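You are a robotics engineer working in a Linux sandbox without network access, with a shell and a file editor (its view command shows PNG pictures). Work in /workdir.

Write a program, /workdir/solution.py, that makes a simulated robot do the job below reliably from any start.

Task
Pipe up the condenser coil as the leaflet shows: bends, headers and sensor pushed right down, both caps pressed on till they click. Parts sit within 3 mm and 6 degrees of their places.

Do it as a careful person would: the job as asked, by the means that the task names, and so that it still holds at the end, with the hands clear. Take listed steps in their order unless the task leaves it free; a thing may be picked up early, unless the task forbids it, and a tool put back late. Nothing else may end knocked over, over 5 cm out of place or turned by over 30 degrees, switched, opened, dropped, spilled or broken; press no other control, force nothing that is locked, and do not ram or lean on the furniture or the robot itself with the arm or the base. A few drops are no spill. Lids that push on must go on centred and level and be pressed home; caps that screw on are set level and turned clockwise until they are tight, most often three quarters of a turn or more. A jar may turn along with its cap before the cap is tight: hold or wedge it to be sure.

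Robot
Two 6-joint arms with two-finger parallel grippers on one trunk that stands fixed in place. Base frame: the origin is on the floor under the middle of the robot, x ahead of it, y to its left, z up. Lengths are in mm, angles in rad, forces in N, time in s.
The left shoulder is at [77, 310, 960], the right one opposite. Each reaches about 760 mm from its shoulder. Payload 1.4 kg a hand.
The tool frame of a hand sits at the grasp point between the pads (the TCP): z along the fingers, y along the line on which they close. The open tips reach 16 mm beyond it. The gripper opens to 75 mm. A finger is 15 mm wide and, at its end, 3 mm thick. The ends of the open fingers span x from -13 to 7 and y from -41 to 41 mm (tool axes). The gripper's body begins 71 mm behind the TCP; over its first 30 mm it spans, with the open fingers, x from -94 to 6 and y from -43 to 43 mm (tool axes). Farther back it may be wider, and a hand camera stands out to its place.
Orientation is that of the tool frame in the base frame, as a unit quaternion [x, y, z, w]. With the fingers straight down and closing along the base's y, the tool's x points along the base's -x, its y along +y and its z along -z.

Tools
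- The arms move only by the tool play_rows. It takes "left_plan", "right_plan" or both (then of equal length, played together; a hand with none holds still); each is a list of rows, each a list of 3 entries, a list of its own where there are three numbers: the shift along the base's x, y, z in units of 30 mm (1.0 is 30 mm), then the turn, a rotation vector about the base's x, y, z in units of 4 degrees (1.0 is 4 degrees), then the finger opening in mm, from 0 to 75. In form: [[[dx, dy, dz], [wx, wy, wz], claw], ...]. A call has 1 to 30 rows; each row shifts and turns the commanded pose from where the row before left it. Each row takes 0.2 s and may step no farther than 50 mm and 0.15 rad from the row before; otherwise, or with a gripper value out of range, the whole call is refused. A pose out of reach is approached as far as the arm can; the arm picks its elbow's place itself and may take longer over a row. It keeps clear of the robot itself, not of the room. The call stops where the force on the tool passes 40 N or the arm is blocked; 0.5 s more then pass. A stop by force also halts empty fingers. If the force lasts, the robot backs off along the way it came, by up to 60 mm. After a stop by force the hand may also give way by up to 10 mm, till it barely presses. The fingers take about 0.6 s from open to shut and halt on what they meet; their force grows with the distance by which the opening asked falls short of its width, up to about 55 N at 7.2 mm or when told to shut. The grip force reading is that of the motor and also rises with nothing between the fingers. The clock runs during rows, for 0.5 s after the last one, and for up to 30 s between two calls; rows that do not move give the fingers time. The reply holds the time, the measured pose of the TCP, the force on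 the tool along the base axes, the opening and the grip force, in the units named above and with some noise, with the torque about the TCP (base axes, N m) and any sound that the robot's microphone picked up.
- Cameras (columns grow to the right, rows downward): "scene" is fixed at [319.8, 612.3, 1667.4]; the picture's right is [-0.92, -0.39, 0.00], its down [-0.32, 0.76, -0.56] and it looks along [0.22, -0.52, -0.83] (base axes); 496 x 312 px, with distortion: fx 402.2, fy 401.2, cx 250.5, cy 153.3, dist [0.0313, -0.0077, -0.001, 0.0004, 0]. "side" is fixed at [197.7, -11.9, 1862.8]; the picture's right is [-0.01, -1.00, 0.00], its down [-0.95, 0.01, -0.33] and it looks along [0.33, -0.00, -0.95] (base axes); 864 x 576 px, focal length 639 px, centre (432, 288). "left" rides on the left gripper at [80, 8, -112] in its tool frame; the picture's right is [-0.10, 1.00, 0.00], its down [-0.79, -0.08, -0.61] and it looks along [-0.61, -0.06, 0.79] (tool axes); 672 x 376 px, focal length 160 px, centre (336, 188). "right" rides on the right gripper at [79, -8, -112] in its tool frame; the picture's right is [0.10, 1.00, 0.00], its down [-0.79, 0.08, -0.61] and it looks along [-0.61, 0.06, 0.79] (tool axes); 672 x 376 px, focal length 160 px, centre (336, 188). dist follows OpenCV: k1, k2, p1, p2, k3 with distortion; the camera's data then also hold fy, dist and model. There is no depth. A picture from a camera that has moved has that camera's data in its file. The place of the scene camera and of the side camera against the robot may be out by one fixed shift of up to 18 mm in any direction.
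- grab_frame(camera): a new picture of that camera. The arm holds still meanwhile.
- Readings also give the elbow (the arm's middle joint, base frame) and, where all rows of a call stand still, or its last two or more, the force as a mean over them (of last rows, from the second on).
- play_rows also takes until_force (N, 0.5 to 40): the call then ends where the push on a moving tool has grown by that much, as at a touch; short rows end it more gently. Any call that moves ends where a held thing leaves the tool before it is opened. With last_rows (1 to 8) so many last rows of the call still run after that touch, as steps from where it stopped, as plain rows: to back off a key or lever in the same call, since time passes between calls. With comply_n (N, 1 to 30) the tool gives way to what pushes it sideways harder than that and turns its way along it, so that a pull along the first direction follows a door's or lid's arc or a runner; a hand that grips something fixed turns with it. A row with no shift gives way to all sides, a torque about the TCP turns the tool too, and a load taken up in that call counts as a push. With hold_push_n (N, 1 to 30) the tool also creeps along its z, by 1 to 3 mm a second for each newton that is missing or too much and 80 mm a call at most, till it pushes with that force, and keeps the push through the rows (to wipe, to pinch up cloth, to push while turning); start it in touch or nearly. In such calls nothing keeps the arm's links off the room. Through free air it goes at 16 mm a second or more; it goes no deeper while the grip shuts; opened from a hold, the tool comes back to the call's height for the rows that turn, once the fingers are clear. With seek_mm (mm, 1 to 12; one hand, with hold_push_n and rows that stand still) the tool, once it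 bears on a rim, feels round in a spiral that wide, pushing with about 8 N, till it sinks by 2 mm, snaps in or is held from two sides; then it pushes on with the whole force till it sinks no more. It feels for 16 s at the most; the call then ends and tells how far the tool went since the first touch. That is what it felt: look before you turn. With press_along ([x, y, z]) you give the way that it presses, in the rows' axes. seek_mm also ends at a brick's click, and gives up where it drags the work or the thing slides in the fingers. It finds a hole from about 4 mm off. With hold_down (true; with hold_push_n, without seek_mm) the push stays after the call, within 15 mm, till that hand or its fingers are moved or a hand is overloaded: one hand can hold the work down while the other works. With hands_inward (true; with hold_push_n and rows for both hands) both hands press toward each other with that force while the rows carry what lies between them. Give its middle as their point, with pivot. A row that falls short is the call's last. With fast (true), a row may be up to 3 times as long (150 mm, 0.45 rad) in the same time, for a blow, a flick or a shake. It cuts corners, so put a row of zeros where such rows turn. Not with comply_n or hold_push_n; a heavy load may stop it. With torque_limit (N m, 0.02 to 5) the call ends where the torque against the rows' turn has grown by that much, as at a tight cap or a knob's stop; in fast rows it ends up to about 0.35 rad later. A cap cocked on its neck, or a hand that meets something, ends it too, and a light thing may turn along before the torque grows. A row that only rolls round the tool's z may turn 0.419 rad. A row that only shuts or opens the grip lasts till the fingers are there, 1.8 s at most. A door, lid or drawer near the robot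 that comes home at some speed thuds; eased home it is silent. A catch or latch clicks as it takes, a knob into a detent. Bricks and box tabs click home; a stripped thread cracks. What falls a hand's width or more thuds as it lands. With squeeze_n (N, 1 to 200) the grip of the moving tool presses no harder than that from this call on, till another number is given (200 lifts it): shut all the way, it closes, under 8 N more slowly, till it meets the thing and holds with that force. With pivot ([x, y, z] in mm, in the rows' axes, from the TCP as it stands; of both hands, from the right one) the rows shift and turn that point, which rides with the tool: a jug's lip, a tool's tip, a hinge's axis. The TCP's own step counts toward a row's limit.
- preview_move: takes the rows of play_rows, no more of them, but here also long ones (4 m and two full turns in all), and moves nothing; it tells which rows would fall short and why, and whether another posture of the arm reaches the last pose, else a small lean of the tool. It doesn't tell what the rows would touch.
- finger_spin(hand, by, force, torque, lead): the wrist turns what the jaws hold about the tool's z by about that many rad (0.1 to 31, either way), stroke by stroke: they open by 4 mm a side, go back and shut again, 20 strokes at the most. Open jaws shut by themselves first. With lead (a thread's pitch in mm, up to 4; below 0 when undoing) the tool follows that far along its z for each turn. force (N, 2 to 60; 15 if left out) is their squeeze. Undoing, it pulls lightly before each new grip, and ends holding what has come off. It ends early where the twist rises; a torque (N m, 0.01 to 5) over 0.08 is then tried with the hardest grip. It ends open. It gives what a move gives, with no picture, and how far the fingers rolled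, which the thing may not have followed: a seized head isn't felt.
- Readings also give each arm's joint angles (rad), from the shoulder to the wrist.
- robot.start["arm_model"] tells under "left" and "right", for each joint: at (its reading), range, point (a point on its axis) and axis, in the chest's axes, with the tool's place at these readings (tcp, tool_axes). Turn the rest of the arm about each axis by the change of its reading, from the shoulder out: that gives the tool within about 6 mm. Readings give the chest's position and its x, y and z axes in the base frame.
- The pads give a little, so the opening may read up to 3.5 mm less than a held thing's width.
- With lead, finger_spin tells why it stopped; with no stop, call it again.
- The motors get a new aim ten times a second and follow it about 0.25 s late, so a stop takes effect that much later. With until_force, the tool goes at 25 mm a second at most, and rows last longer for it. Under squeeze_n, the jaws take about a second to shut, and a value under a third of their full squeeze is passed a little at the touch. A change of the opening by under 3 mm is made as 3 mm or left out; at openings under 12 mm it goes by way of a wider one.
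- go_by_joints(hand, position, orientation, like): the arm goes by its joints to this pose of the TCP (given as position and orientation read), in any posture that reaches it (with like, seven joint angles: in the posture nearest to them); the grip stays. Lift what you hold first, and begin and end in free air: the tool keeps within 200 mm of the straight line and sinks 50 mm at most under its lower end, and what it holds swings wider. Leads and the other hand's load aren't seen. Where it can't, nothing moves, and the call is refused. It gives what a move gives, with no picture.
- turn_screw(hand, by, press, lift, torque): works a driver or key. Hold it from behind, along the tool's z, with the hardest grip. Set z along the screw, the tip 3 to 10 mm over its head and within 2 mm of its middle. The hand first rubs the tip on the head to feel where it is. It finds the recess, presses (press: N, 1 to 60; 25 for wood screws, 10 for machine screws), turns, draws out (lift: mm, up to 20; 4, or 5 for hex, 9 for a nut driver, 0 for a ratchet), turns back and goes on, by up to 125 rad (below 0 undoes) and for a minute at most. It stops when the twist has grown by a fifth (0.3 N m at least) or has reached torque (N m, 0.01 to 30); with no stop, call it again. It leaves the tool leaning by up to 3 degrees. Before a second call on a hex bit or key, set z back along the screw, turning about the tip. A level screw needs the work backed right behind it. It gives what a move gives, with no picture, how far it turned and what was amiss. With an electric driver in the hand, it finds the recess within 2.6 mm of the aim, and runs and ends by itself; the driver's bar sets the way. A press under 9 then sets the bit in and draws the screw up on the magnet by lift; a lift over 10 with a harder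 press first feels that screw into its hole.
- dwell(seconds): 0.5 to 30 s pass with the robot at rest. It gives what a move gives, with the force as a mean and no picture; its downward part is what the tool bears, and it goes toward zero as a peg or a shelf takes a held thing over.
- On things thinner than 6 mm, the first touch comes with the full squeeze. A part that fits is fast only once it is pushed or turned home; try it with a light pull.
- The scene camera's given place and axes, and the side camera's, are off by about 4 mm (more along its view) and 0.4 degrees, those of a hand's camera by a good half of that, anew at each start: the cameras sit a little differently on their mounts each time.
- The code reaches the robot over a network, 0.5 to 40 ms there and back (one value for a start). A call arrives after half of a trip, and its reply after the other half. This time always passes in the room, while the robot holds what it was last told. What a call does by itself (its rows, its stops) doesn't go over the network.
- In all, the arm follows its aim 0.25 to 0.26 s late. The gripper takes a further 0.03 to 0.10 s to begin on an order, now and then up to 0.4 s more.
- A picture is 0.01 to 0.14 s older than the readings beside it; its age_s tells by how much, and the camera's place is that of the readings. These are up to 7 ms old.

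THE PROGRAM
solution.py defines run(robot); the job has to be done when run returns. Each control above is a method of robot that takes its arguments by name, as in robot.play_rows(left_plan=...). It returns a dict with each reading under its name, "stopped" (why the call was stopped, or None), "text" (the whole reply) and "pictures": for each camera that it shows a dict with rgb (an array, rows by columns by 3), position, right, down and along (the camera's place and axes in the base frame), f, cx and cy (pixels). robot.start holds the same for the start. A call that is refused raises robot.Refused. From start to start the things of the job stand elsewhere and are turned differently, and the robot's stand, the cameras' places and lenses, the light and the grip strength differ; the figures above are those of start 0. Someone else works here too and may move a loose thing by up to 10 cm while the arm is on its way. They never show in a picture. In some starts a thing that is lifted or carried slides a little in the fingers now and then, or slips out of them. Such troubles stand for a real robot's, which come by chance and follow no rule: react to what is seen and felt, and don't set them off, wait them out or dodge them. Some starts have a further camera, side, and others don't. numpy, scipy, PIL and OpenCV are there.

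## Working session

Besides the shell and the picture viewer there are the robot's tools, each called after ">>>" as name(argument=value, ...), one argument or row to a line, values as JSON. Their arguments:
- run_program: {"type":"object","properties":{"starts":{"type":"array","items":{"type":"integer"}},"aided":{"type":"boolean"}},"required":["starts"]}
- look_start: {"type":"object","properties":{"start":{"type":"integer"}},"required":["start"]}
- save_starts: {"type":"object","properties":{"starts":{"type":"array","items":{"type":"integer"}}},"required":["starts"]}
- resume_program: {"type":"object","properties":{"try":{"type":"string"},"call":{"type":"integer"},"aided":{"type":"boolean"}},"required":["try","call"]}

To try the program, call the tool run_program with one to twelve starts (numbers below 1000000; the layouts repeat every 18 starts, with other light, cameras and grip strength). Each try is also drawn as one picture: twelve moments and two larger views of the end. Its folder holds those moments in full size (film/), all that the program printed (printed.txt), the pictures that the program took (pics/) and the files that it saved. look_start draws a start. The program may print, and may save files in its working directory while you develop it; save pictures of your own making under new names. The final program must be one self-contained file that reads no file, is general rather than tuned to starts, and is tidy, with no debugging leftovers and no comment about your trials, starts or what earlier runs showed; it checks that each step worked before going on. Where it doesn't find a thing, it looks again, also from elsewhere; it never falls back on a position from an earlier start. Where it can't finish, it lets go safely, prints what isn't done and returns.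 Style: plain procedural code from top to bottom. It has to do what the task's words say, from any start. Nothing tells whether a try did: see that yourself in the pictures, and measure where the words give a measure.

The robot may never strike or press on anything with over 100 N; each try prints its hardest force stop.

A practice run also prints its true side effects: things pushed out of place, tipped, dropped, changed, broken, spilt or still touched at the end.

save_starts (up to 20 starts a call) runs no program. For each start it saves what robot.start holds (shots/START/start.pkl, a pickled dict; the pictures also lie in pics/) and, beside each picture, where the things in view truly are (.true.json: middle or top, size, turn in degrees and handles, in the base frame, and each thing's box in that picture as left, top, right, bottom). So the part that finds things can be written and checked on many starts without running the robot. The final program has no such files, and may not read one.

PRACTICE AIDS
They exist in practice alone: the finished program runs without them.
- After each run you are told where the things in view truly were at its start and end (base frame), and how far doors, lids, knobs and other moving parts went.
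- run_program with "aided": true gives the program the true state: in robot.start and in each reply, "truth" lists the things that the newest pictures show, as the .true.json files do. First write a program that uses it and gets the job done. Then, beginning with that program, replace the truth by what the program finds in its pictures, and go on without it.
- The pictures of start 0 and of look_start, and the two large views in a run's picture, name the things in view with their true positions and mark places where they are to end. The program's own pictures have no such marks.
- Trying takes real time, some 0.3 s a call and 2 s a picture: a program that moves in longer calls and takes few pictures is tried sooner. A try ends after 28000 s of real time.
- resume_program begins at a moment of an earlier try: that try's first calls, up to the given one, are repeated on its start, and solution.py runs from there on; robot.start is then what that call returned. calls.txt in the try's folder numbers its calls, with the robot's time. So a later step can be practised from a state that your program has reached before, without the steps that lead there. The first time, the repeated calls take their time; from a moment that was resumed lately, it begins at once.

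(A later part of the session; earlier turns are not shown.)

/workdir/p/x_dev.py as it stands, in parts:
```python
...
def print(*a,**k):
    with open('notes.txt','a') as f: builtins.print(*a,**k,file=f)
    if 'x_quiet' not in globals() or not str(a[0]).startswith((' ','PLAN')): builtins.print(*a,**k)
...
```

>>> run_program(
  starts=[720,722,723,724,725,726,727,730,731,733,735,737],
)

```text
start 720: the program ran to its end; ended at 1491 s after 487 calls; force stops 0; side effects: none; picture: runs/060_start720/film.png
truly, at the start (base frame, mm): copper coil bend middle [491.0, 237.0, 761.0], turned -173.0 degrees; copper coil bend middle [496.0, 159.0, 766.0], turned -7.0 degrees; copper coil bend middle [491.0, 118.0, 766.0], turned -7.0 degrees; copper coil bend middle [486.0, 76.0, 766.0], turned -7.0 degrees; copper coil bend middle [481.0, 34.0, 766.0], turned -7.0 degrees; copper coil bend middle [475.0, -7.0, 766.0], turned -7.0 degrees; copper coil bend middle [470.0, -49.0, 766.0], turned -7.0 degrees; copper coil bend middle [465.0, -91.0, 766.0], turned -7.0 degrees; copper coil bend middle [460.0, -132.0, 766.0], turned -7.0 degrees; copper coil bend middle [455.0, -174.0, 766.0], turned -7.0 degrees; inlet header middle [676.0, 309.0, 793.0], turned 4.0 degrees; outlet header middle [655.0, -204.0, 793.0], turned 0.0 degrees; yellow coil sensor middle [515.0, -306.0, 767.0], turned -168.0 degrees; red header cap middle [538.0, 388.0, 749.0], turned -148.0 degrees; blue header cap middle [776.0, -257.0, 749.0], turned -102.0 degrees
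truly, at the end (base frame, mm): copper coil bend middle [688.0, 136.0, 862.0], turned -90.0 degrees; copper coil bend middle [655.0, 117.0, 862.0], turned 90.0 degrees; copper coil bend middle [622.0, 136.0, 862.0], turned 90.0 degrees; copper coil bend middle [639.0, 184.0, 862.0], turned -30.0 degrees; copper coil bend middle [639.0, 31.0, 862.0], turned -29.0 degrees; copper coil bend middle [672.0, -83.0, 862.0], turned 29.0 degrees; copper coil bend middle [672.0, 69.0, 862.0], turned 29.0 degrees; copper coil bend middle [622.0, -17.0, 862.0], turned -90.0 degrees; copper coil bend middle [655.0, -36.0, 862.0], turned -90.0 degrees; copper coil bend middle [688.0, -17.0, 862.0], turned -90.0 degrees; inlet header middle [688.0, 117.0, 889.0], turned -90.0 degrees; outlet header middle [622.0, 2.0, 889.0], turned 90.0 degrees; yellow coil sensor middle [685.0, -117.0, 862.0], turned -135.0 degrees; red header cap middle [688.0, 117.0, 931.0], turned -163.0 degrees; blue header cap middle [622.0, 2.0, 931.0], turned -70.0 degrees; sensor holder block middle [620.0, -295.0, 747.0], turned -90.0 degrees
all parts are seated

start 722: the program ran to its end; ended at 1531 s after 502 calls; force stops 0; side effects: none; picture: runs/060_start722/film.png
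truly, at the start (base frame, mm): copper coil bend middle [467.0, 172.0, 766.0], turned 3.0 degrees; copper coil bend middle [469.0, 130.0, 766.0], turned 3.0 degrees; copper coil bend middle [471.0, 88.0, 766.0], turned 3.0 degrees; copper coil bend middle [473.0, 46.0, 766.0], turned 3.0 degrees; copper coil bend middle [475.0, 4.0, 766.0], turned 3.0 degrees; copper coil bend middle [477.0, -38.0, 766.0], turned 3.0 degrees; copper coil bend middle [479.0, -80.0, 766.0], turned 3.0 degrees; copper coil bend middle [482.0, -122.0, 766.0], turned 3.0 degrees; copper coil bend middle [484.0, -164.0, 766.0], turned 3.0 degrees; copper coil bend middle [486.0, -206.0, 766.0], turned 3.0 degrees; inlet header middle [666.0, 281.0, 793.0], turned 3.0 degrees; outlet header middle [682.0, -258.0, 793.0], turned 0.0 degrees; yellow coil sensor middle [540.0, -254.0, 767.0], turned -176.0 degrees; red header cap middle [705.0, 344.0, 749.0], turned -115.0 degrees; blue header cap middle [666.0, -418.0, 749.0], turned 157.0 degrees
truly, at the end (base frame, mm): copper coil bend middle [688.0, 85.0, 862.0], turned 90.0 degrees; copper coil bend middle [655.0, 67.0, 862.0], turned 90.0 degrees; copper coil bend middle [622.0, 86.0, 862.0], turned 90.0 degrees; copper coil bend middle [639.0, 133.0, 862.0], turned -30.0 degrees; copper coil bend middle [638.0, -19.0, 862.0], turned -29.0 degrees; copper coil bend middle [672.0, -133.0, 862.0], turned 30.0 degrees; copper coil bend middle [672.0, 19.0, 862.0], turned 30.0 degrees; copper coil bend middle [622.0, -67.0, 862.0], turned -89.0 degrees; copper coil bend middle [655.0, -86.0, 862.0], turned -90.0 degrees; copper coil bend middle [688.0, -67.0, 862.0], turned -90.0 degrees; inlet header middle [688.0, 66.0, 889.0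], turned -90.0 degrees; outlet header middle [622.0, -48.0, 889.0], turned 90.0 degrees; yellow coil sensor middle [685.0, -167.0, 862.0], turned -151.0 degrees; red header cap middle [688.0, 66.0, 931.0], turned -116.0 degrees; blue header cap middle [622.0, -48.0, 931.0], turned 173.0 degrees; sensor holder block middle [620.0, -345.0, 747.0], turned -90.0 degrees
all parts are seated

start 723: the program ran to its end; ended at 1737 s after 556 calls; force stops 0; side effects: none; picture: runs/060_start723/film.png
truly, at the start (base frame, mm): copper coil bend middle [482.0, 182.0, 761.0], turned 100.0 degrees; copper coil bend middle [482.0, 87.0, 766.0], turned 3.0 degrees; copper coil bend middle [485.0, 46.0, 766.0], turned 3.0 degrees; copper coil bend middle [487.0, 4.0, 766.0], turned 3.0 degrees; copper coil bend middle [490.0, -38.0, 766.0], turned 3.0 degrees; copper coil bend middle [492.0, -80.0, 766.0], turned 3.0 degrees; copper coil bend middle [495.0, -122.0, 766.0], turned 3.0 degrees; copper coil bend middle [497.0, -164.0, 766.0], turned 3.0 degrees; copper coil bend middle [500.0, -206.0, 766.0], turned 3.0 degrees; copper coil bend middle [502.0, -248.0, 766.0], turned 3.0 degrees; inlet header middle [708.0, 255.0, 793.0], turned -20.0 degrees; outlet header middle [683.0, -265.0, 793.0], turned 9.0 degrees; yellow coil sensor middle [486.0, -394.0, 767.0], turned -92.0 degrees; red header cap middle [561.0, 242.0, 749.0], turned -120.0 degrees; blue header cap middle [765.0, -412.0, 749.0], turned -10.0 degrees
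truly, at the end (base frame, mm): copper coil bend middle [688.0, 86.0, 862.0], turned -90.0 degrees; copper coil bend middle [655.0, 66.0, 862.0], turned 90.0 degrees; copper coil bend middle [622.0, 86.0, 862.0], turned 90.0 degrees; copper coil bend middle [639.0, 133.0, 862.0], turned -30.0 degrees; copper coil bend middle [638.0, -19.0, 862.0], turned -29.0 degrees; copper coil bend middle [672.0, -133.0, 862.0], turned 30.0 degrees; copper coil bend middle [672.0, 19.0, 862.0], turned 29.0 degrees; copper coil bend middle [622.0, -67.0, 862.0], turned -90.0 degrees; copper coil bend middle [655.0, -85.0, 862.0], turned 90.0 degrees; copper coil bend middle [688.0, -66.0, 862.0], turned -90.0 degrees; inlet header middle [689.0, 67.0, 889.0], turned -90.0 degrees; outlet header middle [623.0, -48.0, 889.0], turned 90.0 degrees; yellow coil sensor middle [685.0, -167.0, 862.0], turned -67.0 degrees; red header cap middle [689.0, 67.0, 931.0], turned -164.0 degrees; blue header cap middle [623.0, -48.0, 931.0], turned -2.0 degrees; sensor holder block middle [620.0, -345.0, 747.0], turned -90.0 degrees
all parts are seated

start 724: the program ran to its end; ended at 1406 s after 466 calls; force stops 0; side effects: none; picture: runs/060_start724/film.png
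truly, at the start (base frame, mm): copper coil bend middle [501.0, 285.0, 766.0], turned 0.0 degrees; copper coil bend middle [501.0, 243.0, 766.0], turned 0.0 degrees; copper coil bend middle [501.0, 201.0, 766.0], turned 0.0 degrees; copper coil bend middle [501.0, 159.0, 766.0], turned 0.0 degrees; copper coil bend middle [501.0, 117.0, 766.0], turned 0.0 degrees; copper coil bend middle [501.0, 75.0, 766.0], turned 0.0 degrees; copper coil bend middle [501.0, 33.0, 766.0], turned 0.0 degrees; copper coil bend middle [501.0, -9.0, 766.0], turned 0.0 degrees; copper coil bend middle [501.0, -51.0, 766.0], turned 0.0 degrees; copper coil bend middle [503.0, -181.0, 761.0], turned -30.0 degrees; inlet header middle [740.0, 392.0, 793.0], turned 6.0 degrees; outlet header middle [656.0, -160.0, 793.0], turned -8.0 degrees; yellow coil sensor middle [535.0, -276.0, 767.0], turned -15.0 degrees; red header cap middle [428.0, 318.0, 749.0], turned -30.0 degrees; blue header cap middle [757.0, -277.0, 749.0], turned -136.0 degrees
truly, at the end (base frame, mm): copper coil bend middle [688.0, 186.0, 862.0], turned 90.0 degrees; copper coil bend middle [688.0, 33.0, 862.0], turned 90.0 degrees; copper coil bend middle [655.0, 167.0, 862.0], turned 90.0 degrees; copper coil bend middle [655.0, 15.0, 862.0], turned 90.0 degrees; copper coil bend middle [622.0, 186.0, 862.0], turned 90.0 degrees; copper coil bend middle [622.0, 33.0, 862.0], turned 90.0 degrees; copper coil bend middle [639.0, 233.0, 862.0], turned -30.0 degrees; copper coil bend middle [671.0, 119.0, 862.0], turned 30.0 degrees; copper coil bend middle [639.0, 81.0, 862.0], turned -30.0 degrees; copper coil bend middle [672.0, -33.0, 862.0], turned 30.0 degrees; inlet header middle [688.0, 167.0, 889.0],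 turned 90.0 degrees; outlet header middle [623.0, 52.0, 889.0], turned 90.0 degrees; yellow coil sensor middle [685.0, -67.0, 862.0], turned 17.0 degrees; red header cap middle [688.0, 167.0, 931.0], turned -46.0 degrees; blue header cap middle [623.0, 52.0, 931.0], turned -129.0 degrees; bend holder block middle [500.0, 96.0, 747.0], turned -90.0 degrees
all parts are seated

start 725: the program ran to its end; ended at 1565 s after 521 calls; force stops 0; side effects: none; picture: runs/060_start725/film.png
truly, at the start (base frame, mm): copper coil bend middle [471.0, 221.0, 766.0], turned 2.0 degrees; copper coil bend middle [473.0, 179.0, 766.0], turned 2.0 degrees; copper coil bend middle [475.0, 137.0, 766.0], turned 2.0 degrees; copper coil bend middle [476.0, 95.0, 766.0], turned 2.0 degrees; copper coil bend middle [478.0, 54.0, 766.0], turned 2.0 degrees; copper coil bend middle [480.0, 12.0, 766.0], turned 2.0 degrees; copper coil bend middle [482.0, -30.0, 766.0], turned 2.0 degrees; copper coil bend middle [484.0, -72.0, 766.0], turned 2.0 degrees; copper coil bend middle [485.0, -114.0, 766.0], turned 2.0 degrees; copper coil bend middle [487.0, -156.0, 766.0], turned 2.0 degrees; inlet header middle [611.0, 305.0, 793.0], turned 12.0 degrees; outlet header middle [614.0, -259.0, 793.0], turned 2.0 degrees; yellow coil sensor middle [456.0, -242.0, 767.0], turned 98.0 degrees; red header cap middle [782.0, 357.0, 749.0], turned 95.0 degrees; blue header cap middle [770.0, -311.0, 749.0], turned -45.0 degrees; bend holder block middle [479.0, 33.0, 747.0], turned -88.0 degrees
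truly, at the end (base frame, mm): copper coil bend middle [688.0, 85.0, 862.0], turned -89.0 degrees; copper coil bend middle [655.0, 66.0, 862.0], turned 90.0 degrees; copper coil bend middle [622.0, 85.0, 862.0], turned 90.0 degrees; copper coil bend middle [622.0, -67.0, 862.0], turned 90.0 degrees; copper coil bend middle [639.0, 133.0, 862.0], turned -30.0 degrees; copper coil bend middle [639.0, -19.0, 862.0], turned -30.0 degrees; copper coil bend middle [672.0, -133.0, 862.0], turned 29.0 degrees; copper coil bend middle [671.0, 19.0, 862.0], turned 30.0 degrees; copper coil bend middle [655.0, -86.0, 862.0], turned -90.0 degrees; copper coil bend middle [688.0, -66.0, 862.0], turned -90.0 degrees; inlet header middle [688.0, 67.0, 889.0], turned -90.0 degrees; outlet header middle [622.0, -48.0, 889.0], turned 90.0 degrees; yellow coil sensor middle [685.0, -167.0, 862.0], turned 127.0 degrees; red header cap middle [688.0, 67.0, 931.0], turned 74.0 degrees; blue header cap middle [622.0, -48.0, 931.0], turned -63.0 degrees; header holder block middle [607.0, 304.0, 747.0], turned -79.0 degrees
all parts are seated

start 726: the program ran to its end; ended at 1373 s after 454 calls; force stops 0; side effects: none; picture: runs/060_start726/film.png
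truly, at the start (base frame, mm): copper coil bend middle [485.0, 240.0, 766.0], turned 1.0 degrees; copper coil bend middle [486.0, 198.0, 766.0], turned 1.0 degrees; copper coil bend middle [487.0, 156.0, 766.0], turned 1.0 degrees; copper coil bend middle [488.0, 114.0, 766.0], turned 1.0 degrees; copper coil bend middle [489.0, 72.0, 766.0], turned 1.0 degrees; copper coil bend middle [490.0, 30.0, 766.0], turned 1.0 degrees; copper coil bend middle [491.0, -12.0, 766.0], turned 1.0 degrees; copper coil bend middle [492.0, -54.0, 766.0], turned 1.0 degrees; copper coil bend middle [493.0, -96.0, 766.0], turned 1.0 degrees; copper coil bend middle [397.0, -116.0, 761.0], turned 67.0 degrees; inlet header middle [752.0, 279.0, 793.0], turned -6.0 degrees; outlet header middle [665.0, -255.0, 793.0], turned -1.0 degrees; yellow coil sensor middle [475.0, -292.0, 767.0], turned -11.0 degrees; red header cap middle [754.0, 376.0, 749.0], turned 63.0 degrees; blue header cap middle [671.0, -309.0, 749.0], turned -77.0 degrees
truly, at the end (base frame, mm): copper coil bend middle [688.0, 85.0, 862.0], turned 90.0 degrees; copper coil bend middle [655.0, 66.0, 862.0], turned 90.0 degrees; copper coil bend middle [622.0, 86.0, 862.0], turned 90.0 degrees; copper coil bend middle [639.0, 133.0, 862.0], turned -29.0 degrees; copper coil bend middle [638.0, -19.0, 862.0], turned -29.0 degrees; copper coil bend middle [672.0, -133.0, 862.0], turned 30.0 degrees; copper coil bend middle [671.0, 19.0, 862.0], turned 30.0 degrees; copper coil bend middle [622.0, -67.0, 862.0], turned -91.0 degrees; copper coil bend middle [655.0, -85.0, 862.0], turned -91.0 degrees; copper coil bend middle [688.0, -67.0, 862.0], turned 90.0 degrees; inlet header middle [688.0, 67.0, 889.0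], turned 90.0 degrees; outlet header middle [622.0, -48.0, 889.0], turned 90.0 degrees; yellow coil sensor middle [685.0, -167.0, 862.0], turned 21.0 degrees; red header cap middle [688.0, 67.0, 931.0], turned 45.0 degrees; blue header cap middle [622.0, -48.0, 931.0], turned -61.0 degrees; sensor holder block middle [620.0, -345.0, 747.0], turned -90.0 degrees
all parts are seated

start 727: the program ran to its end; ended at 1641 s after 534 calls; force stops 0; side effects: none; picture: runs/060_start727/film.png
truly, at the start (base frame, mm): copper coil bend middle [483.0, 156.0, 766.0], turned 5.0 degrees; copper coil bend middle [487.0, 114.0, 766.0], turned 5.0 degrees; copper coil bend middle [490.0, 72.0, 766.0], turned 5.0 degrees; copper coil bend middle [494.0, 30.0, 766.0], turned 5.0 degrees; copper coil bend middle [497.0, -12.0, 766.0], turned 5.0 degrees; copper coil bend middle [501.0, -53.0, 766.0], turned 5.0 degrees; copper coil bend middle [504.0, -95.0, 766.0], turned 5.0 degrees; copper coil bend middle [507.0, -137.0, 766.0], turned 5.0 degrees; copper coil bend middle [511.0, -179.0, 766.0], turned 5.0 degrees; copper coil bend middle [514.0, -221.0, 766.0], turned 5.0 degrees; inlet header middle [599.0, 346.0, 793.0], turned 24.0 degrees; outlet header middle [742.0, -208.0, 793.0], turned -4.0 degrees; yellow coil sensor middle [555.0, -335.0, 767.0], turned 177.0 degrees; red header cap middle [780.0, 398.0, 749.0], turned -163.0 degrees; blue header cap middle [741.0, -276.0, 749.0], turned -52.0 degrees; bend holder block middle [499.0, -32.0, 747.0], turned -85.0 degrees
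truly, at the end (base frame, mm): copper coil bend middle [688.0, 135.0, 862.0], turned 89.0 degrees; copper coil bend middle [655.0, 117.0, 862.0], turned 90.0 degrees; copper coil bend middle [622.0, 135.0, 862.0], turned 90.0 degrees; copper coil bend middle [639.0, 183.0, 862.0], turned -30.0 degrees; copper coil bend middle [638.0, 31.0, 862.0], turned -29.0 degrees; copper coil bend middle [672.0, -83.0, 862.0], turned 30.0 degrees; copper coil bend middle [671.0, 69.0, 862.0], turned 30.0 degrees; copper coil bend middle [622.0, -16.0, 862.0], turned -90.0 degrees; copper coil bend middle [655.0, -36.0, 862.0], turned 90.0 degrees; copper coil bend middle [688.0, -17.0, 862.0], turned -90.0 degrees; inlet header middle [688.0, 117.0, 889.0], turned -90.0 degrees; outlet header middle [622.0, 2.0, 889.0], turned 90.0 degrees; yellow coil sensor middle [685.0, -117.0, 862.0], turned -153.0 degrees; red header cap middle [688.0, 117.0, 931.0], turned -154.0 degrees; blue header cap middle [622.0, 2.0, 931.0], turned -19.0 degrees; header holder block middle [594.0, 345.0, 747.0], turned -67.0 degrees
all parts are seated

start 730: the program ran to its end; ended at 1321 s after 434 calls; force stops 0; side effects: none; picture: runs/060_start730/film.png
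truly, at the start (base frame, mm): copper coil bend middle [506.0, 180.0, 766.0], turned 3.0 degrees; copper coil bend middle [508.0, 138.0, 766.0], turned 3.0 degrees; copper coil bend middle [510.0, 96.0, 766.0], turned 3.0 degrees; copper coil bend middle [512.0, 54.0, 766.0], turned 3.0 degrees; copper coil bend middle [515.0, 12.0, 766.0], turned 3.0 degrees; copper coil bend middle [517.0, -30.0, 766.0], turned 3.0 degrees; copper coil bend middle [519.0, -72.0, 766.0], turned 3.0 degrees; copper coil bend middle [521.0, -114.0, 766.0], turned 3.0 degrees; copper coil bend middle [523.0, -156.0, 766.0], turned 3.0 degrees; copper coil bend middle [525.0, -197.0, 766.0], turned 3.0 degrees; inlet header middle [655.0, 273.0, 793.0], turned -7.0 degrees; outlet header middle [718.0, -252.0, 793.0], turned 2.0 degrees; yellow coil sensor middle [458.0, -277.0, 767.0], turned 98.0 degrees; red header cap middle [516.0, 331.0, 749.0], turned 67.0 degrees; blue header cap middle [562.0, -337.0, 749.0], turned 71.0 degrees
truly, at the end (base frame, mm): copper coil bend middle [688.0, 86.0, 862.0], turned 90.0 degrees; copper coil bend middle [655.0, 67.0, 862.0], turned 91.0 degrees; copper coil bend middle [622.0, 86.0, 862.0], turned 90.0 degrees; copper coil bend middle [639.0, 133.0, 862.0], turned -30.0 degrees; copper coil bend middle [638.0, -19.0, 862.0], turned -30.0 degrees; copper coil bend middle [672.0, -133.0, 862.0], turned 29.0 degrees; copper coil bend middle [672.0, 19.0, 862.0], turned 30.0 degrees; copper coil bend middle [622.0, -66.0, 862.0], turned -90.0 degrees; copper coil bend middle [655.0, -85.0, 862.0], turned -90.0 degrees; copper coil bend middle [688.0, -67.0, 862.0], turned -90.0 degrees; inlet header middle [688.0, 67.0, 889.0],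 turned -90.0 degrees; outlet header middle [622.0, -48.0, 889.0], turned 90.0 degrees; yellow coil sensor middle [685.0, -167.0, 862.0], turned 129.0 degrees; red header cap middle [688.0, 67.0, 931.0], turned 37.0 degrees; blue header cap middle [622.0, -48.0, 931.0], turned 87.0 degrees; sensor holder block middle [620.0, -345.0, 747.0], turned -90.0 degrees
all parts are seated

start 731: the program ran to its end; ended at 1797 s after 593 calls; force stops 0; side effects: none; picture: runs/060_start731/film.png
truly, at the start (base frame, mm): copper coil bend middle [509.0, 306.0, 766.0], turned -7.0 degrees; copper coil bend middle [504.0, 265.0, 766.0], turned -7.0 degrees; copper coil bend middle [499.0, 223.0, 766.0], turned -7.0 degrees; copper coil bend middle [493.0, 181.0, 766.0], turned -7.0 degrees; copper coil bend middle [488.0, 140.0, 766.0], turned -7.0 degrees; copper coil bend middle [483.0, 98.0, 766.0], turned -7.0 degrees; copper coil bend middle [477.0, 56.0, 766.0], turned -7.0 degrees; copper coil bend middle [472.0, 15.0, 766.0], turned -7.0 degrees; copper coil bend middle [466.0, -27.0, 766.0], turned -7.0 degrees; copper coil bend middle [461.0, -69.0, 766.0], turned -7.0 degrees; inlet header middle [724.0, 366.0, 793.0], turned -26.0 degrees; outlet header middle [579.0, -152.0, 793.0], turned -4.0 degrees; yellow coil sensor middle [666.0, -325.0, 767.0], turned 164.0 degrees; red header cap middle [542.0, 383.0, 749.0], turned -41.0 degrees; blue header cap middle [718.0, -301.0, 749.0], turned -24.0 degrees
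truly, at the end (base frame, mm): copper coil bend middle [688.0, 186.0, 862.0], turned -90.0 degrees; copper coil bend middle [688.0, 33.0, 862.0], turned -89.0 degrees; copper coil bend middle [655.0, 167.0, 862.0], turned 90.0 degrees; copper coil bend middle [655.0, 14.0, 862.0], turned 90.0 degrees; copper coil bend middle [622.0, 186.0, 862.0], turned 90.0 degrees; copper coil bend middle [622.0, 33.0, 862.0], turned 90.0 degrees; copper coil bend middle [639.0, 233.0, 862.0], turned -30.0 degrees; copper coil bend middle [672.0, 119.0, 862.0], turned 31.0 degrees; copper coil bend middle [638.0, 81.0, 862.0], turned -29.0 degrees; copper coil bend middle [672.0, -33.0, 862.0], turned 29.0 degrees; inlet header middle [688.0, 167.0, 889.0], turned -90.0 degrees; outlet header middle [622.0, 53.0, 889.0], turned 90.0 degrees; yellow coil sensor middle [685.0, -67.0, 862.0], turned -164.0 degrees; red header cap middle [688.0, 167.0, 931.0], turned -40.0 degrees; blue header cap middle [622.0, 53.0, 931.0], turned 42.0 degrees; bend holder block middle [484.0, 119.0, 747.0], turned -98.0 degrees
bend: the part does not go home
all parts are seated

start 733: the program ran to its end; ended at 1346 s after 445 calls; force stops 0; side effects: none; picture: runs/060_start733/film.png
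truly, at the start (base frame, mm): copper coil bend middle [493.0, 142.0, 766.0], turned -4.0 degrees; copper coil bend middle [490.0, 100.0, 766.0], turned -4.0 degrees; copper coil bend middle [487.0, 58.0, 766.0], turned -4.0 degrees; copper coil bend middle [483.0, 16.0, 766.0], turned -4.0 degrees; copper coil bend middle [480.0, -26.0, 766.0], turned -4.0 degrees; copper coil bend middle [477.0, -68.0, 766.0], turned -4.0 degrees; copper coil bend middle [473.0, -110.0, 766.0], turned -4.0 degrees; copper coil bend middle [470.0, -151.0, 766.0], turned -4.0 degrees; copper coil bend middle [467.0, -193.0, 766.0], turned -4.0 degrees; copper coil bend middle [565.0, -234.0, 761.0], turned -78.0 degrees; inlet header middle [654.0, 249.0, 793.0], turned -15.0 degrees; outlet header middle [656.0, -303.0, 793.0], turned 0.0 degrees; yellow coil sensor middle [560.0, -363.0, 767.0], turned 70.0 degrees; red header cap middle [577.0, 352.0, 749.0], turned 148.0 degrees; blue header cap middle [725.0, -440.0, 749.0], turned 108.0 degrees; bend holder block middle [478.0, -47.0, 747.0], turned -94.0 degrees
truly, at the end (base frame, mm): copper coil bend middle [688.0, 36.0, 862.0], turned 90.0 degrees; copper coil bend middle [655.0, 17.0, 862.0], turned 90.0 degrees; copper coil bend middle [622.0, 35.0, 862.0], turned 90.0 degrees; copper coil bend middle [638.0, 83.0, 862.0], turned -29.0 degrees; copper coil bend middle [638.0, -69.0, 862.0], turned -30.0 degrees; copper coil bend middle [672.0, -183.0, 862.0], turned 29.0 degrees; copper coil bend middle [671.0, -31.0, 862.0], turned 30.0 degrees; copper coil bend middle [622.0, -117.0, 862.0], turned -91.0 degrees; copper coil bend middle [655.0, -136.0, 862.0], turned -90.0 degrees; copper coil bend middle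 [688.0, -117.0, 862.0], turned -90.0 degrees; inlet header middle [688.0, 17.0, 889.0], turned -90.0 degrees; outlet header middle [622.0, -98.0, 889.0], turned 90.0 degrees; yellow coil sensor middle [685.0, -217.0, 862.0], turned 100.0 degrees; red header cap middle [688.0, 17.0, 931.0], turned 118.0 degrees; blue header cap middle [622.0, -98.0, 931.0], turned 108.0 degrees; sensor holder block middle [620.0, -395.0, 747.0], turned -90.0 degrees
all parts are seated

start 735: the program ran to its end; ended at 1435 s after 481 calls; force stops 0; side effects: none; picture: runs/060_start735/film.png
truly, at the start (base frame, mm): copper coil bend middle [523.0, 290.0, 766.0], turned -12.0 degrees; copper coil bend middle [515.0, 249.0, 766.0], turned -12.0 degrees; copper coil bend middle [506.0, 208.0, 766.0], turned -12.0 degrees; copper coil bend middle [497.0, 167.0, 766.0], turned -12.0 degrees; copper coil bend middle [489.0, 126.0, 766.0], turned -12.0 degrees; copper coil bend middle [480.0, 85.0, 766.0], turned -12.0 degrees; copper coil bend middle [471.0, 44.0, 766.0], turned -12.0 degrees; copper coil bend middle [463.0, 3.0, 766.0], turned -12.0 degrees; copper coil bend middle [454.0, -38.0, 766.0], turned -12.0 degrees; copper coil bend middle [478.0, -153.0, 761.0], turned 136.0 degrees; inlet header middle [688.0, 376.0, 793.0], turned -6.0 degrees; outlet header middle [690.0, -159.0, 793.0], turned -1.0 degrees; yellow coil sensor middle [635.0, -380.0, 767.0], turned -5.0 degrees; red header cap middle [522.0, 416.0, 749.0], turned 66.0 degrees; blue header cap middle [706.0, -257.0, 749.0], turned 103.0 degrees
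truly, at the end (base frame, mm): copper coil bend middle [688.0, 33.0, 862.0], turned -90.0 degrees; copper coil bend middle [688.0, 186.0, 862.0], turned 90.0 degrees; copper coil bend middle [655.0, 167.0, 862.0], turned 90.0 degrees; copper coil bend middle [655.0, 14.0, 862.0], turned 90.0 degrees; copper coil bend middle [622.0, 186.0, 862.0], turned 90.0 degrees; copper coil bend middle [638.0, 233.0, 862.0], turned -30.0 degrees; copper coil bend middle [671.0, 119.0, 862.0], turned 30.0 degrees; copper coil bend middle [638.0, 81.0, 862.0], turned -30.0 degrees; copper coil bend middle [671.0, -33.0, 862.0], turned 30.0 degrees; copper coil bend middle [622.0, 33.0, 862.0], turned 90.0 degrees; inlet header middle [688.0, 167.0, 889.0], turned -90.0 degrees; outlet header middle [622.0, 52.0, 889.0], turned 90.0 degrees; yellow coil sensor middle [685.0, -67.0, 862.0], turned 24.0 degrees; red header cap middle [688.0, 167.0, 931.0], turned 51.0 degrees; blue header cap middle [622.0, 52.0, 931.0], turned 134.0 degrees; bend holder block middle [483.0, 106.0, 747.0], turned -102.0 degrees
all parts are seated

start 737: the program ran to its end; ended at 1246 s after 419 calls; force stops 0; side effects: none; picture: runs/060_start737/film.png
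truly, at the start (base frame, mm): copper coil bend middle [454.0, 315.0, 766.0], turned 0.0 degrees; copper coil bend middle [454.0, 273.0, 766.0], turned 0.0 degrees; copper coil bend middle [454.0, 231.0, 766.0], turned 0.0 degrees; copper coil bend middle [454.0, 189.0, 766.0], turned 0.0 degrees; copper coil bend middle [454.0, 147.0, 766.0], turned 0.0 degrees; copper coil bend middle [454.0, 105.0, 766.0], turned 0.0 degrees; copper coil bend middle [454.0, 63.0, 766.0], turned 0.0 degrees; copper coil bend middle [454.0, 21.0, 766.0], turned 0.0 degrees; copper coil bend middle [455.0, -21.0, 766.0], turned 0.0 degrees; copper coil bend middle [488.0, -82.0, 761.0], turned -140.0 degrees; inlet header middle [659.0, 355.0, 793.0], turned -29.0 degrees; outlet header middle [635.0, -218.0, 793.0], turned 7.0 degrees; yellow coil sensor middle [482.0, -248.0, 767.0], turned 65.0 degrees; red header cap middle [637.0, 464.0, 749.0], turned -9.0 degrees; blue header cap middle [560.0, -435.0, 749.0], turned -165.0 degrees; sensor holder block middle [570.0, -295.0, 747.0], turned -90.0 degrees
truly, at the end (base frame, mm): copper coil bend middle [638.0, 136.0, 862.0], turned 90.0 degrees; copper coil bend middle [605.0, 117.0, 862.0], turned 90.0 degrees; copper coil bend middle [572.0, 135.0, 862.0], turned 90.0 degrees; copper coil bend middle [572.0, -17.0, 862.0], turned 90.0 degrees; copper coil bend middle [589.0, 183.0, 862.0], turned -30.0 degrees; copper coil bend middle [622.0, 69.0, 862.0], turned 30.0 degrees; copper coil bend middle [589.0, 31.0, 862.0], turned -29.0 degrees; copper coil bend middle [622.0, -83.0, 862.0], turned 30.0 degrees; copper coil bend middle [638.0, -17.0, 862.0], turned -90.0 degrees; copper coil bend middle [605.0, -35.0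, 862.0], turned -90.0 degrees; inlet header middle [638.0, 117.0, 889.0], turned -90.0 degrees; outlet header middle [572.0, 2.0, 889.0], turned 90.0 degrees; yellow coil sensor middle [635.0, -117.0, 862.0], turned 122.0 degrees; red header cap middle [638.0, 117.0, 931.0], turned -40.0 degrees; blue header cap middle [572.0, 2.0, 931.0], turned -150.0 degrees; sensor holder block middle [570.0, -295.0, 747.0], turned -90.0 degrees
all parts are seated
```

View /workdir/runs/060_start731/film.png

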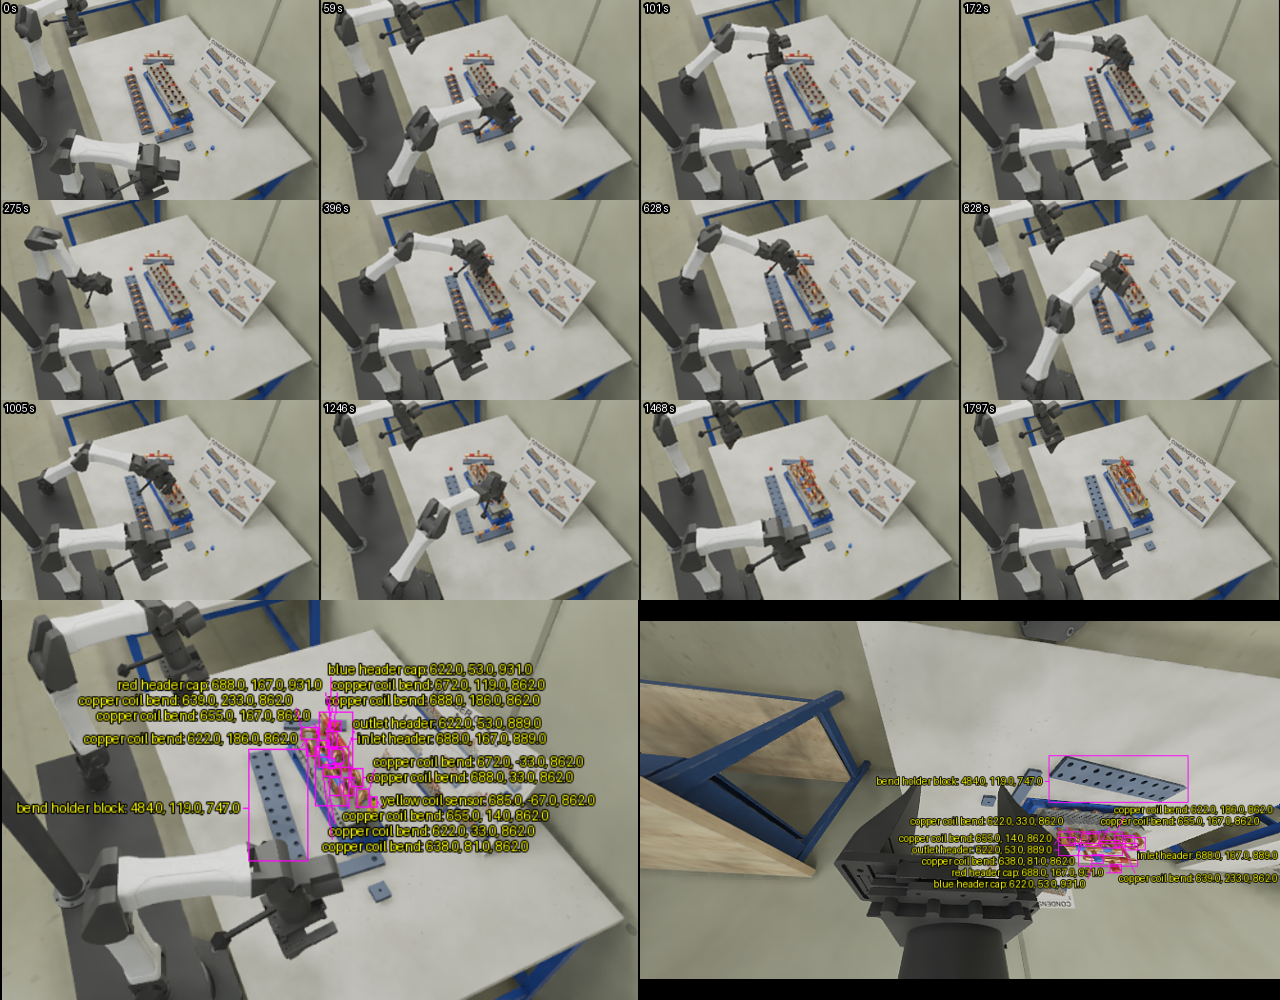

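```bash
cd /workdir && md5sum solution.py final_060.py runs/060_start731/solution.py && grep -nE "^(import|from) " solution.py && grep -cE "open\(|pickle|truth|np\.load|imread" solution.py; for d in runs/060_*; do echo "$d: $(tr '\n' '|' < $d/printed.txt)"; done; python3 - <<'EOF'
import re
L=[l.split() for l in open('runs/060_start731/calls.txt')]
print('surveys end at', [(l[0],l[1]) for a,l in zip(L,L[1:]) if a[3]==l[3]=='grab_frame'])
EOF
ls runs/060_start731/pics | grep png | head -100 | tr '\n' ' '
```

```text
77a3db7fec02dc8b87398cd8d818f664  solution.py
77a3db7fec02dc8b87398cd8d818f664  final_060.py
77a3db7fec02dc8b87398cd8d818f664  runs/060_start731/solution.py
6:from types import SimpleNamespace
8:import cv2
9:import numpy as np
10:from scipy import ndimage
11:from scipy.spatial.transform import Rotation
0
runs/060_start720: all parts are seated|
runs/060_start722: all parts are seated|
runs/060_start723: all parts are seated|
runs/060_start724: all parts are seated|
runs/060_start725: all parts are seated|
runs/060_start726: all parts are seated|
runs/060_start727: all parts are seated|
runs/060_start730: all parts are seated|
runs/060_start731: bend: the part does not go home|all parts are seated|
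runs/060_start733: all parts are seated|
runs/060_start735: all parts are seated|
runs/060_start737: all parts are seated|
surveys end at [('2', '0.1'), ('31', '64.9'), ('284', '852.8'), ('463', '1393.7')]
000_left.png 000_right.png 000_scene.png 000_side.png 001_scene.png 002_side.png 006_left.png 008_left.png 011_left.png 013_left.png 016_left.png 018_left.png 023_right.png 025_right.png 028_right.png 030_right.png 033_right.png 035_right.png 038_scene.png 039_side.png 042_left.png 045_left.png 048_left.png 052_left.png 054_left.png 057_left.png 066_left.png 068_left.png 071_left.png 076_left.png 080_left.png 083_left.png 085_left.png 090_left.png 094_left.png 097_left.png 099_left.png 102_left.png 105_left.png 108_left.png 110_left.png 118_left.png 120_left.png 122_left.png 127_left.png 129_left.png 132_left.png 136_left.png 139_left.png 144_left.png 147_left.png 150_left.png 153_left.png 157_left.png 159_left.png 164_left.png 166_left.png 168_left.png 173_left.png 176_left.png 179_left.png 182_left.png 184_left.png 186_left.png 192_left.png 194_left.png 198_left.png 203_left.png 206_left.png 209_left.png 213_left.png 215_left.png 219_left.png 222_left.png 226_left.png 230_left.png 234_left.png 236_left.png 239_left.png 248_left.png 250_left.png 255_left.png 264_left.png 266_left.png 268_left.png 277_left.png 279_left.png 282_left.png 288_left.png 291_left.png 293_left.png 296_left.png 304_left.png 306_left.png 308_left.png 310_left.png 312_left.png 314_left.png 318_right.png 320_right.png 
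```

```bash
cd /workdir && md5sum solution.py final_060.py && wc -l solution.py && python3 -c "import ast;ast.parse(open('solution.py').read());print('parses')" && grep -nE "open\(|pickle|np\.load|imread|imwrite|truth" solution.py | head
```

```text
77a3db7fec02dc8b87398cd8d818f664  solution.py
77a3db7fec02dc8b87398cd8d818f664  final_060.py
2017 solution.py
parses
```

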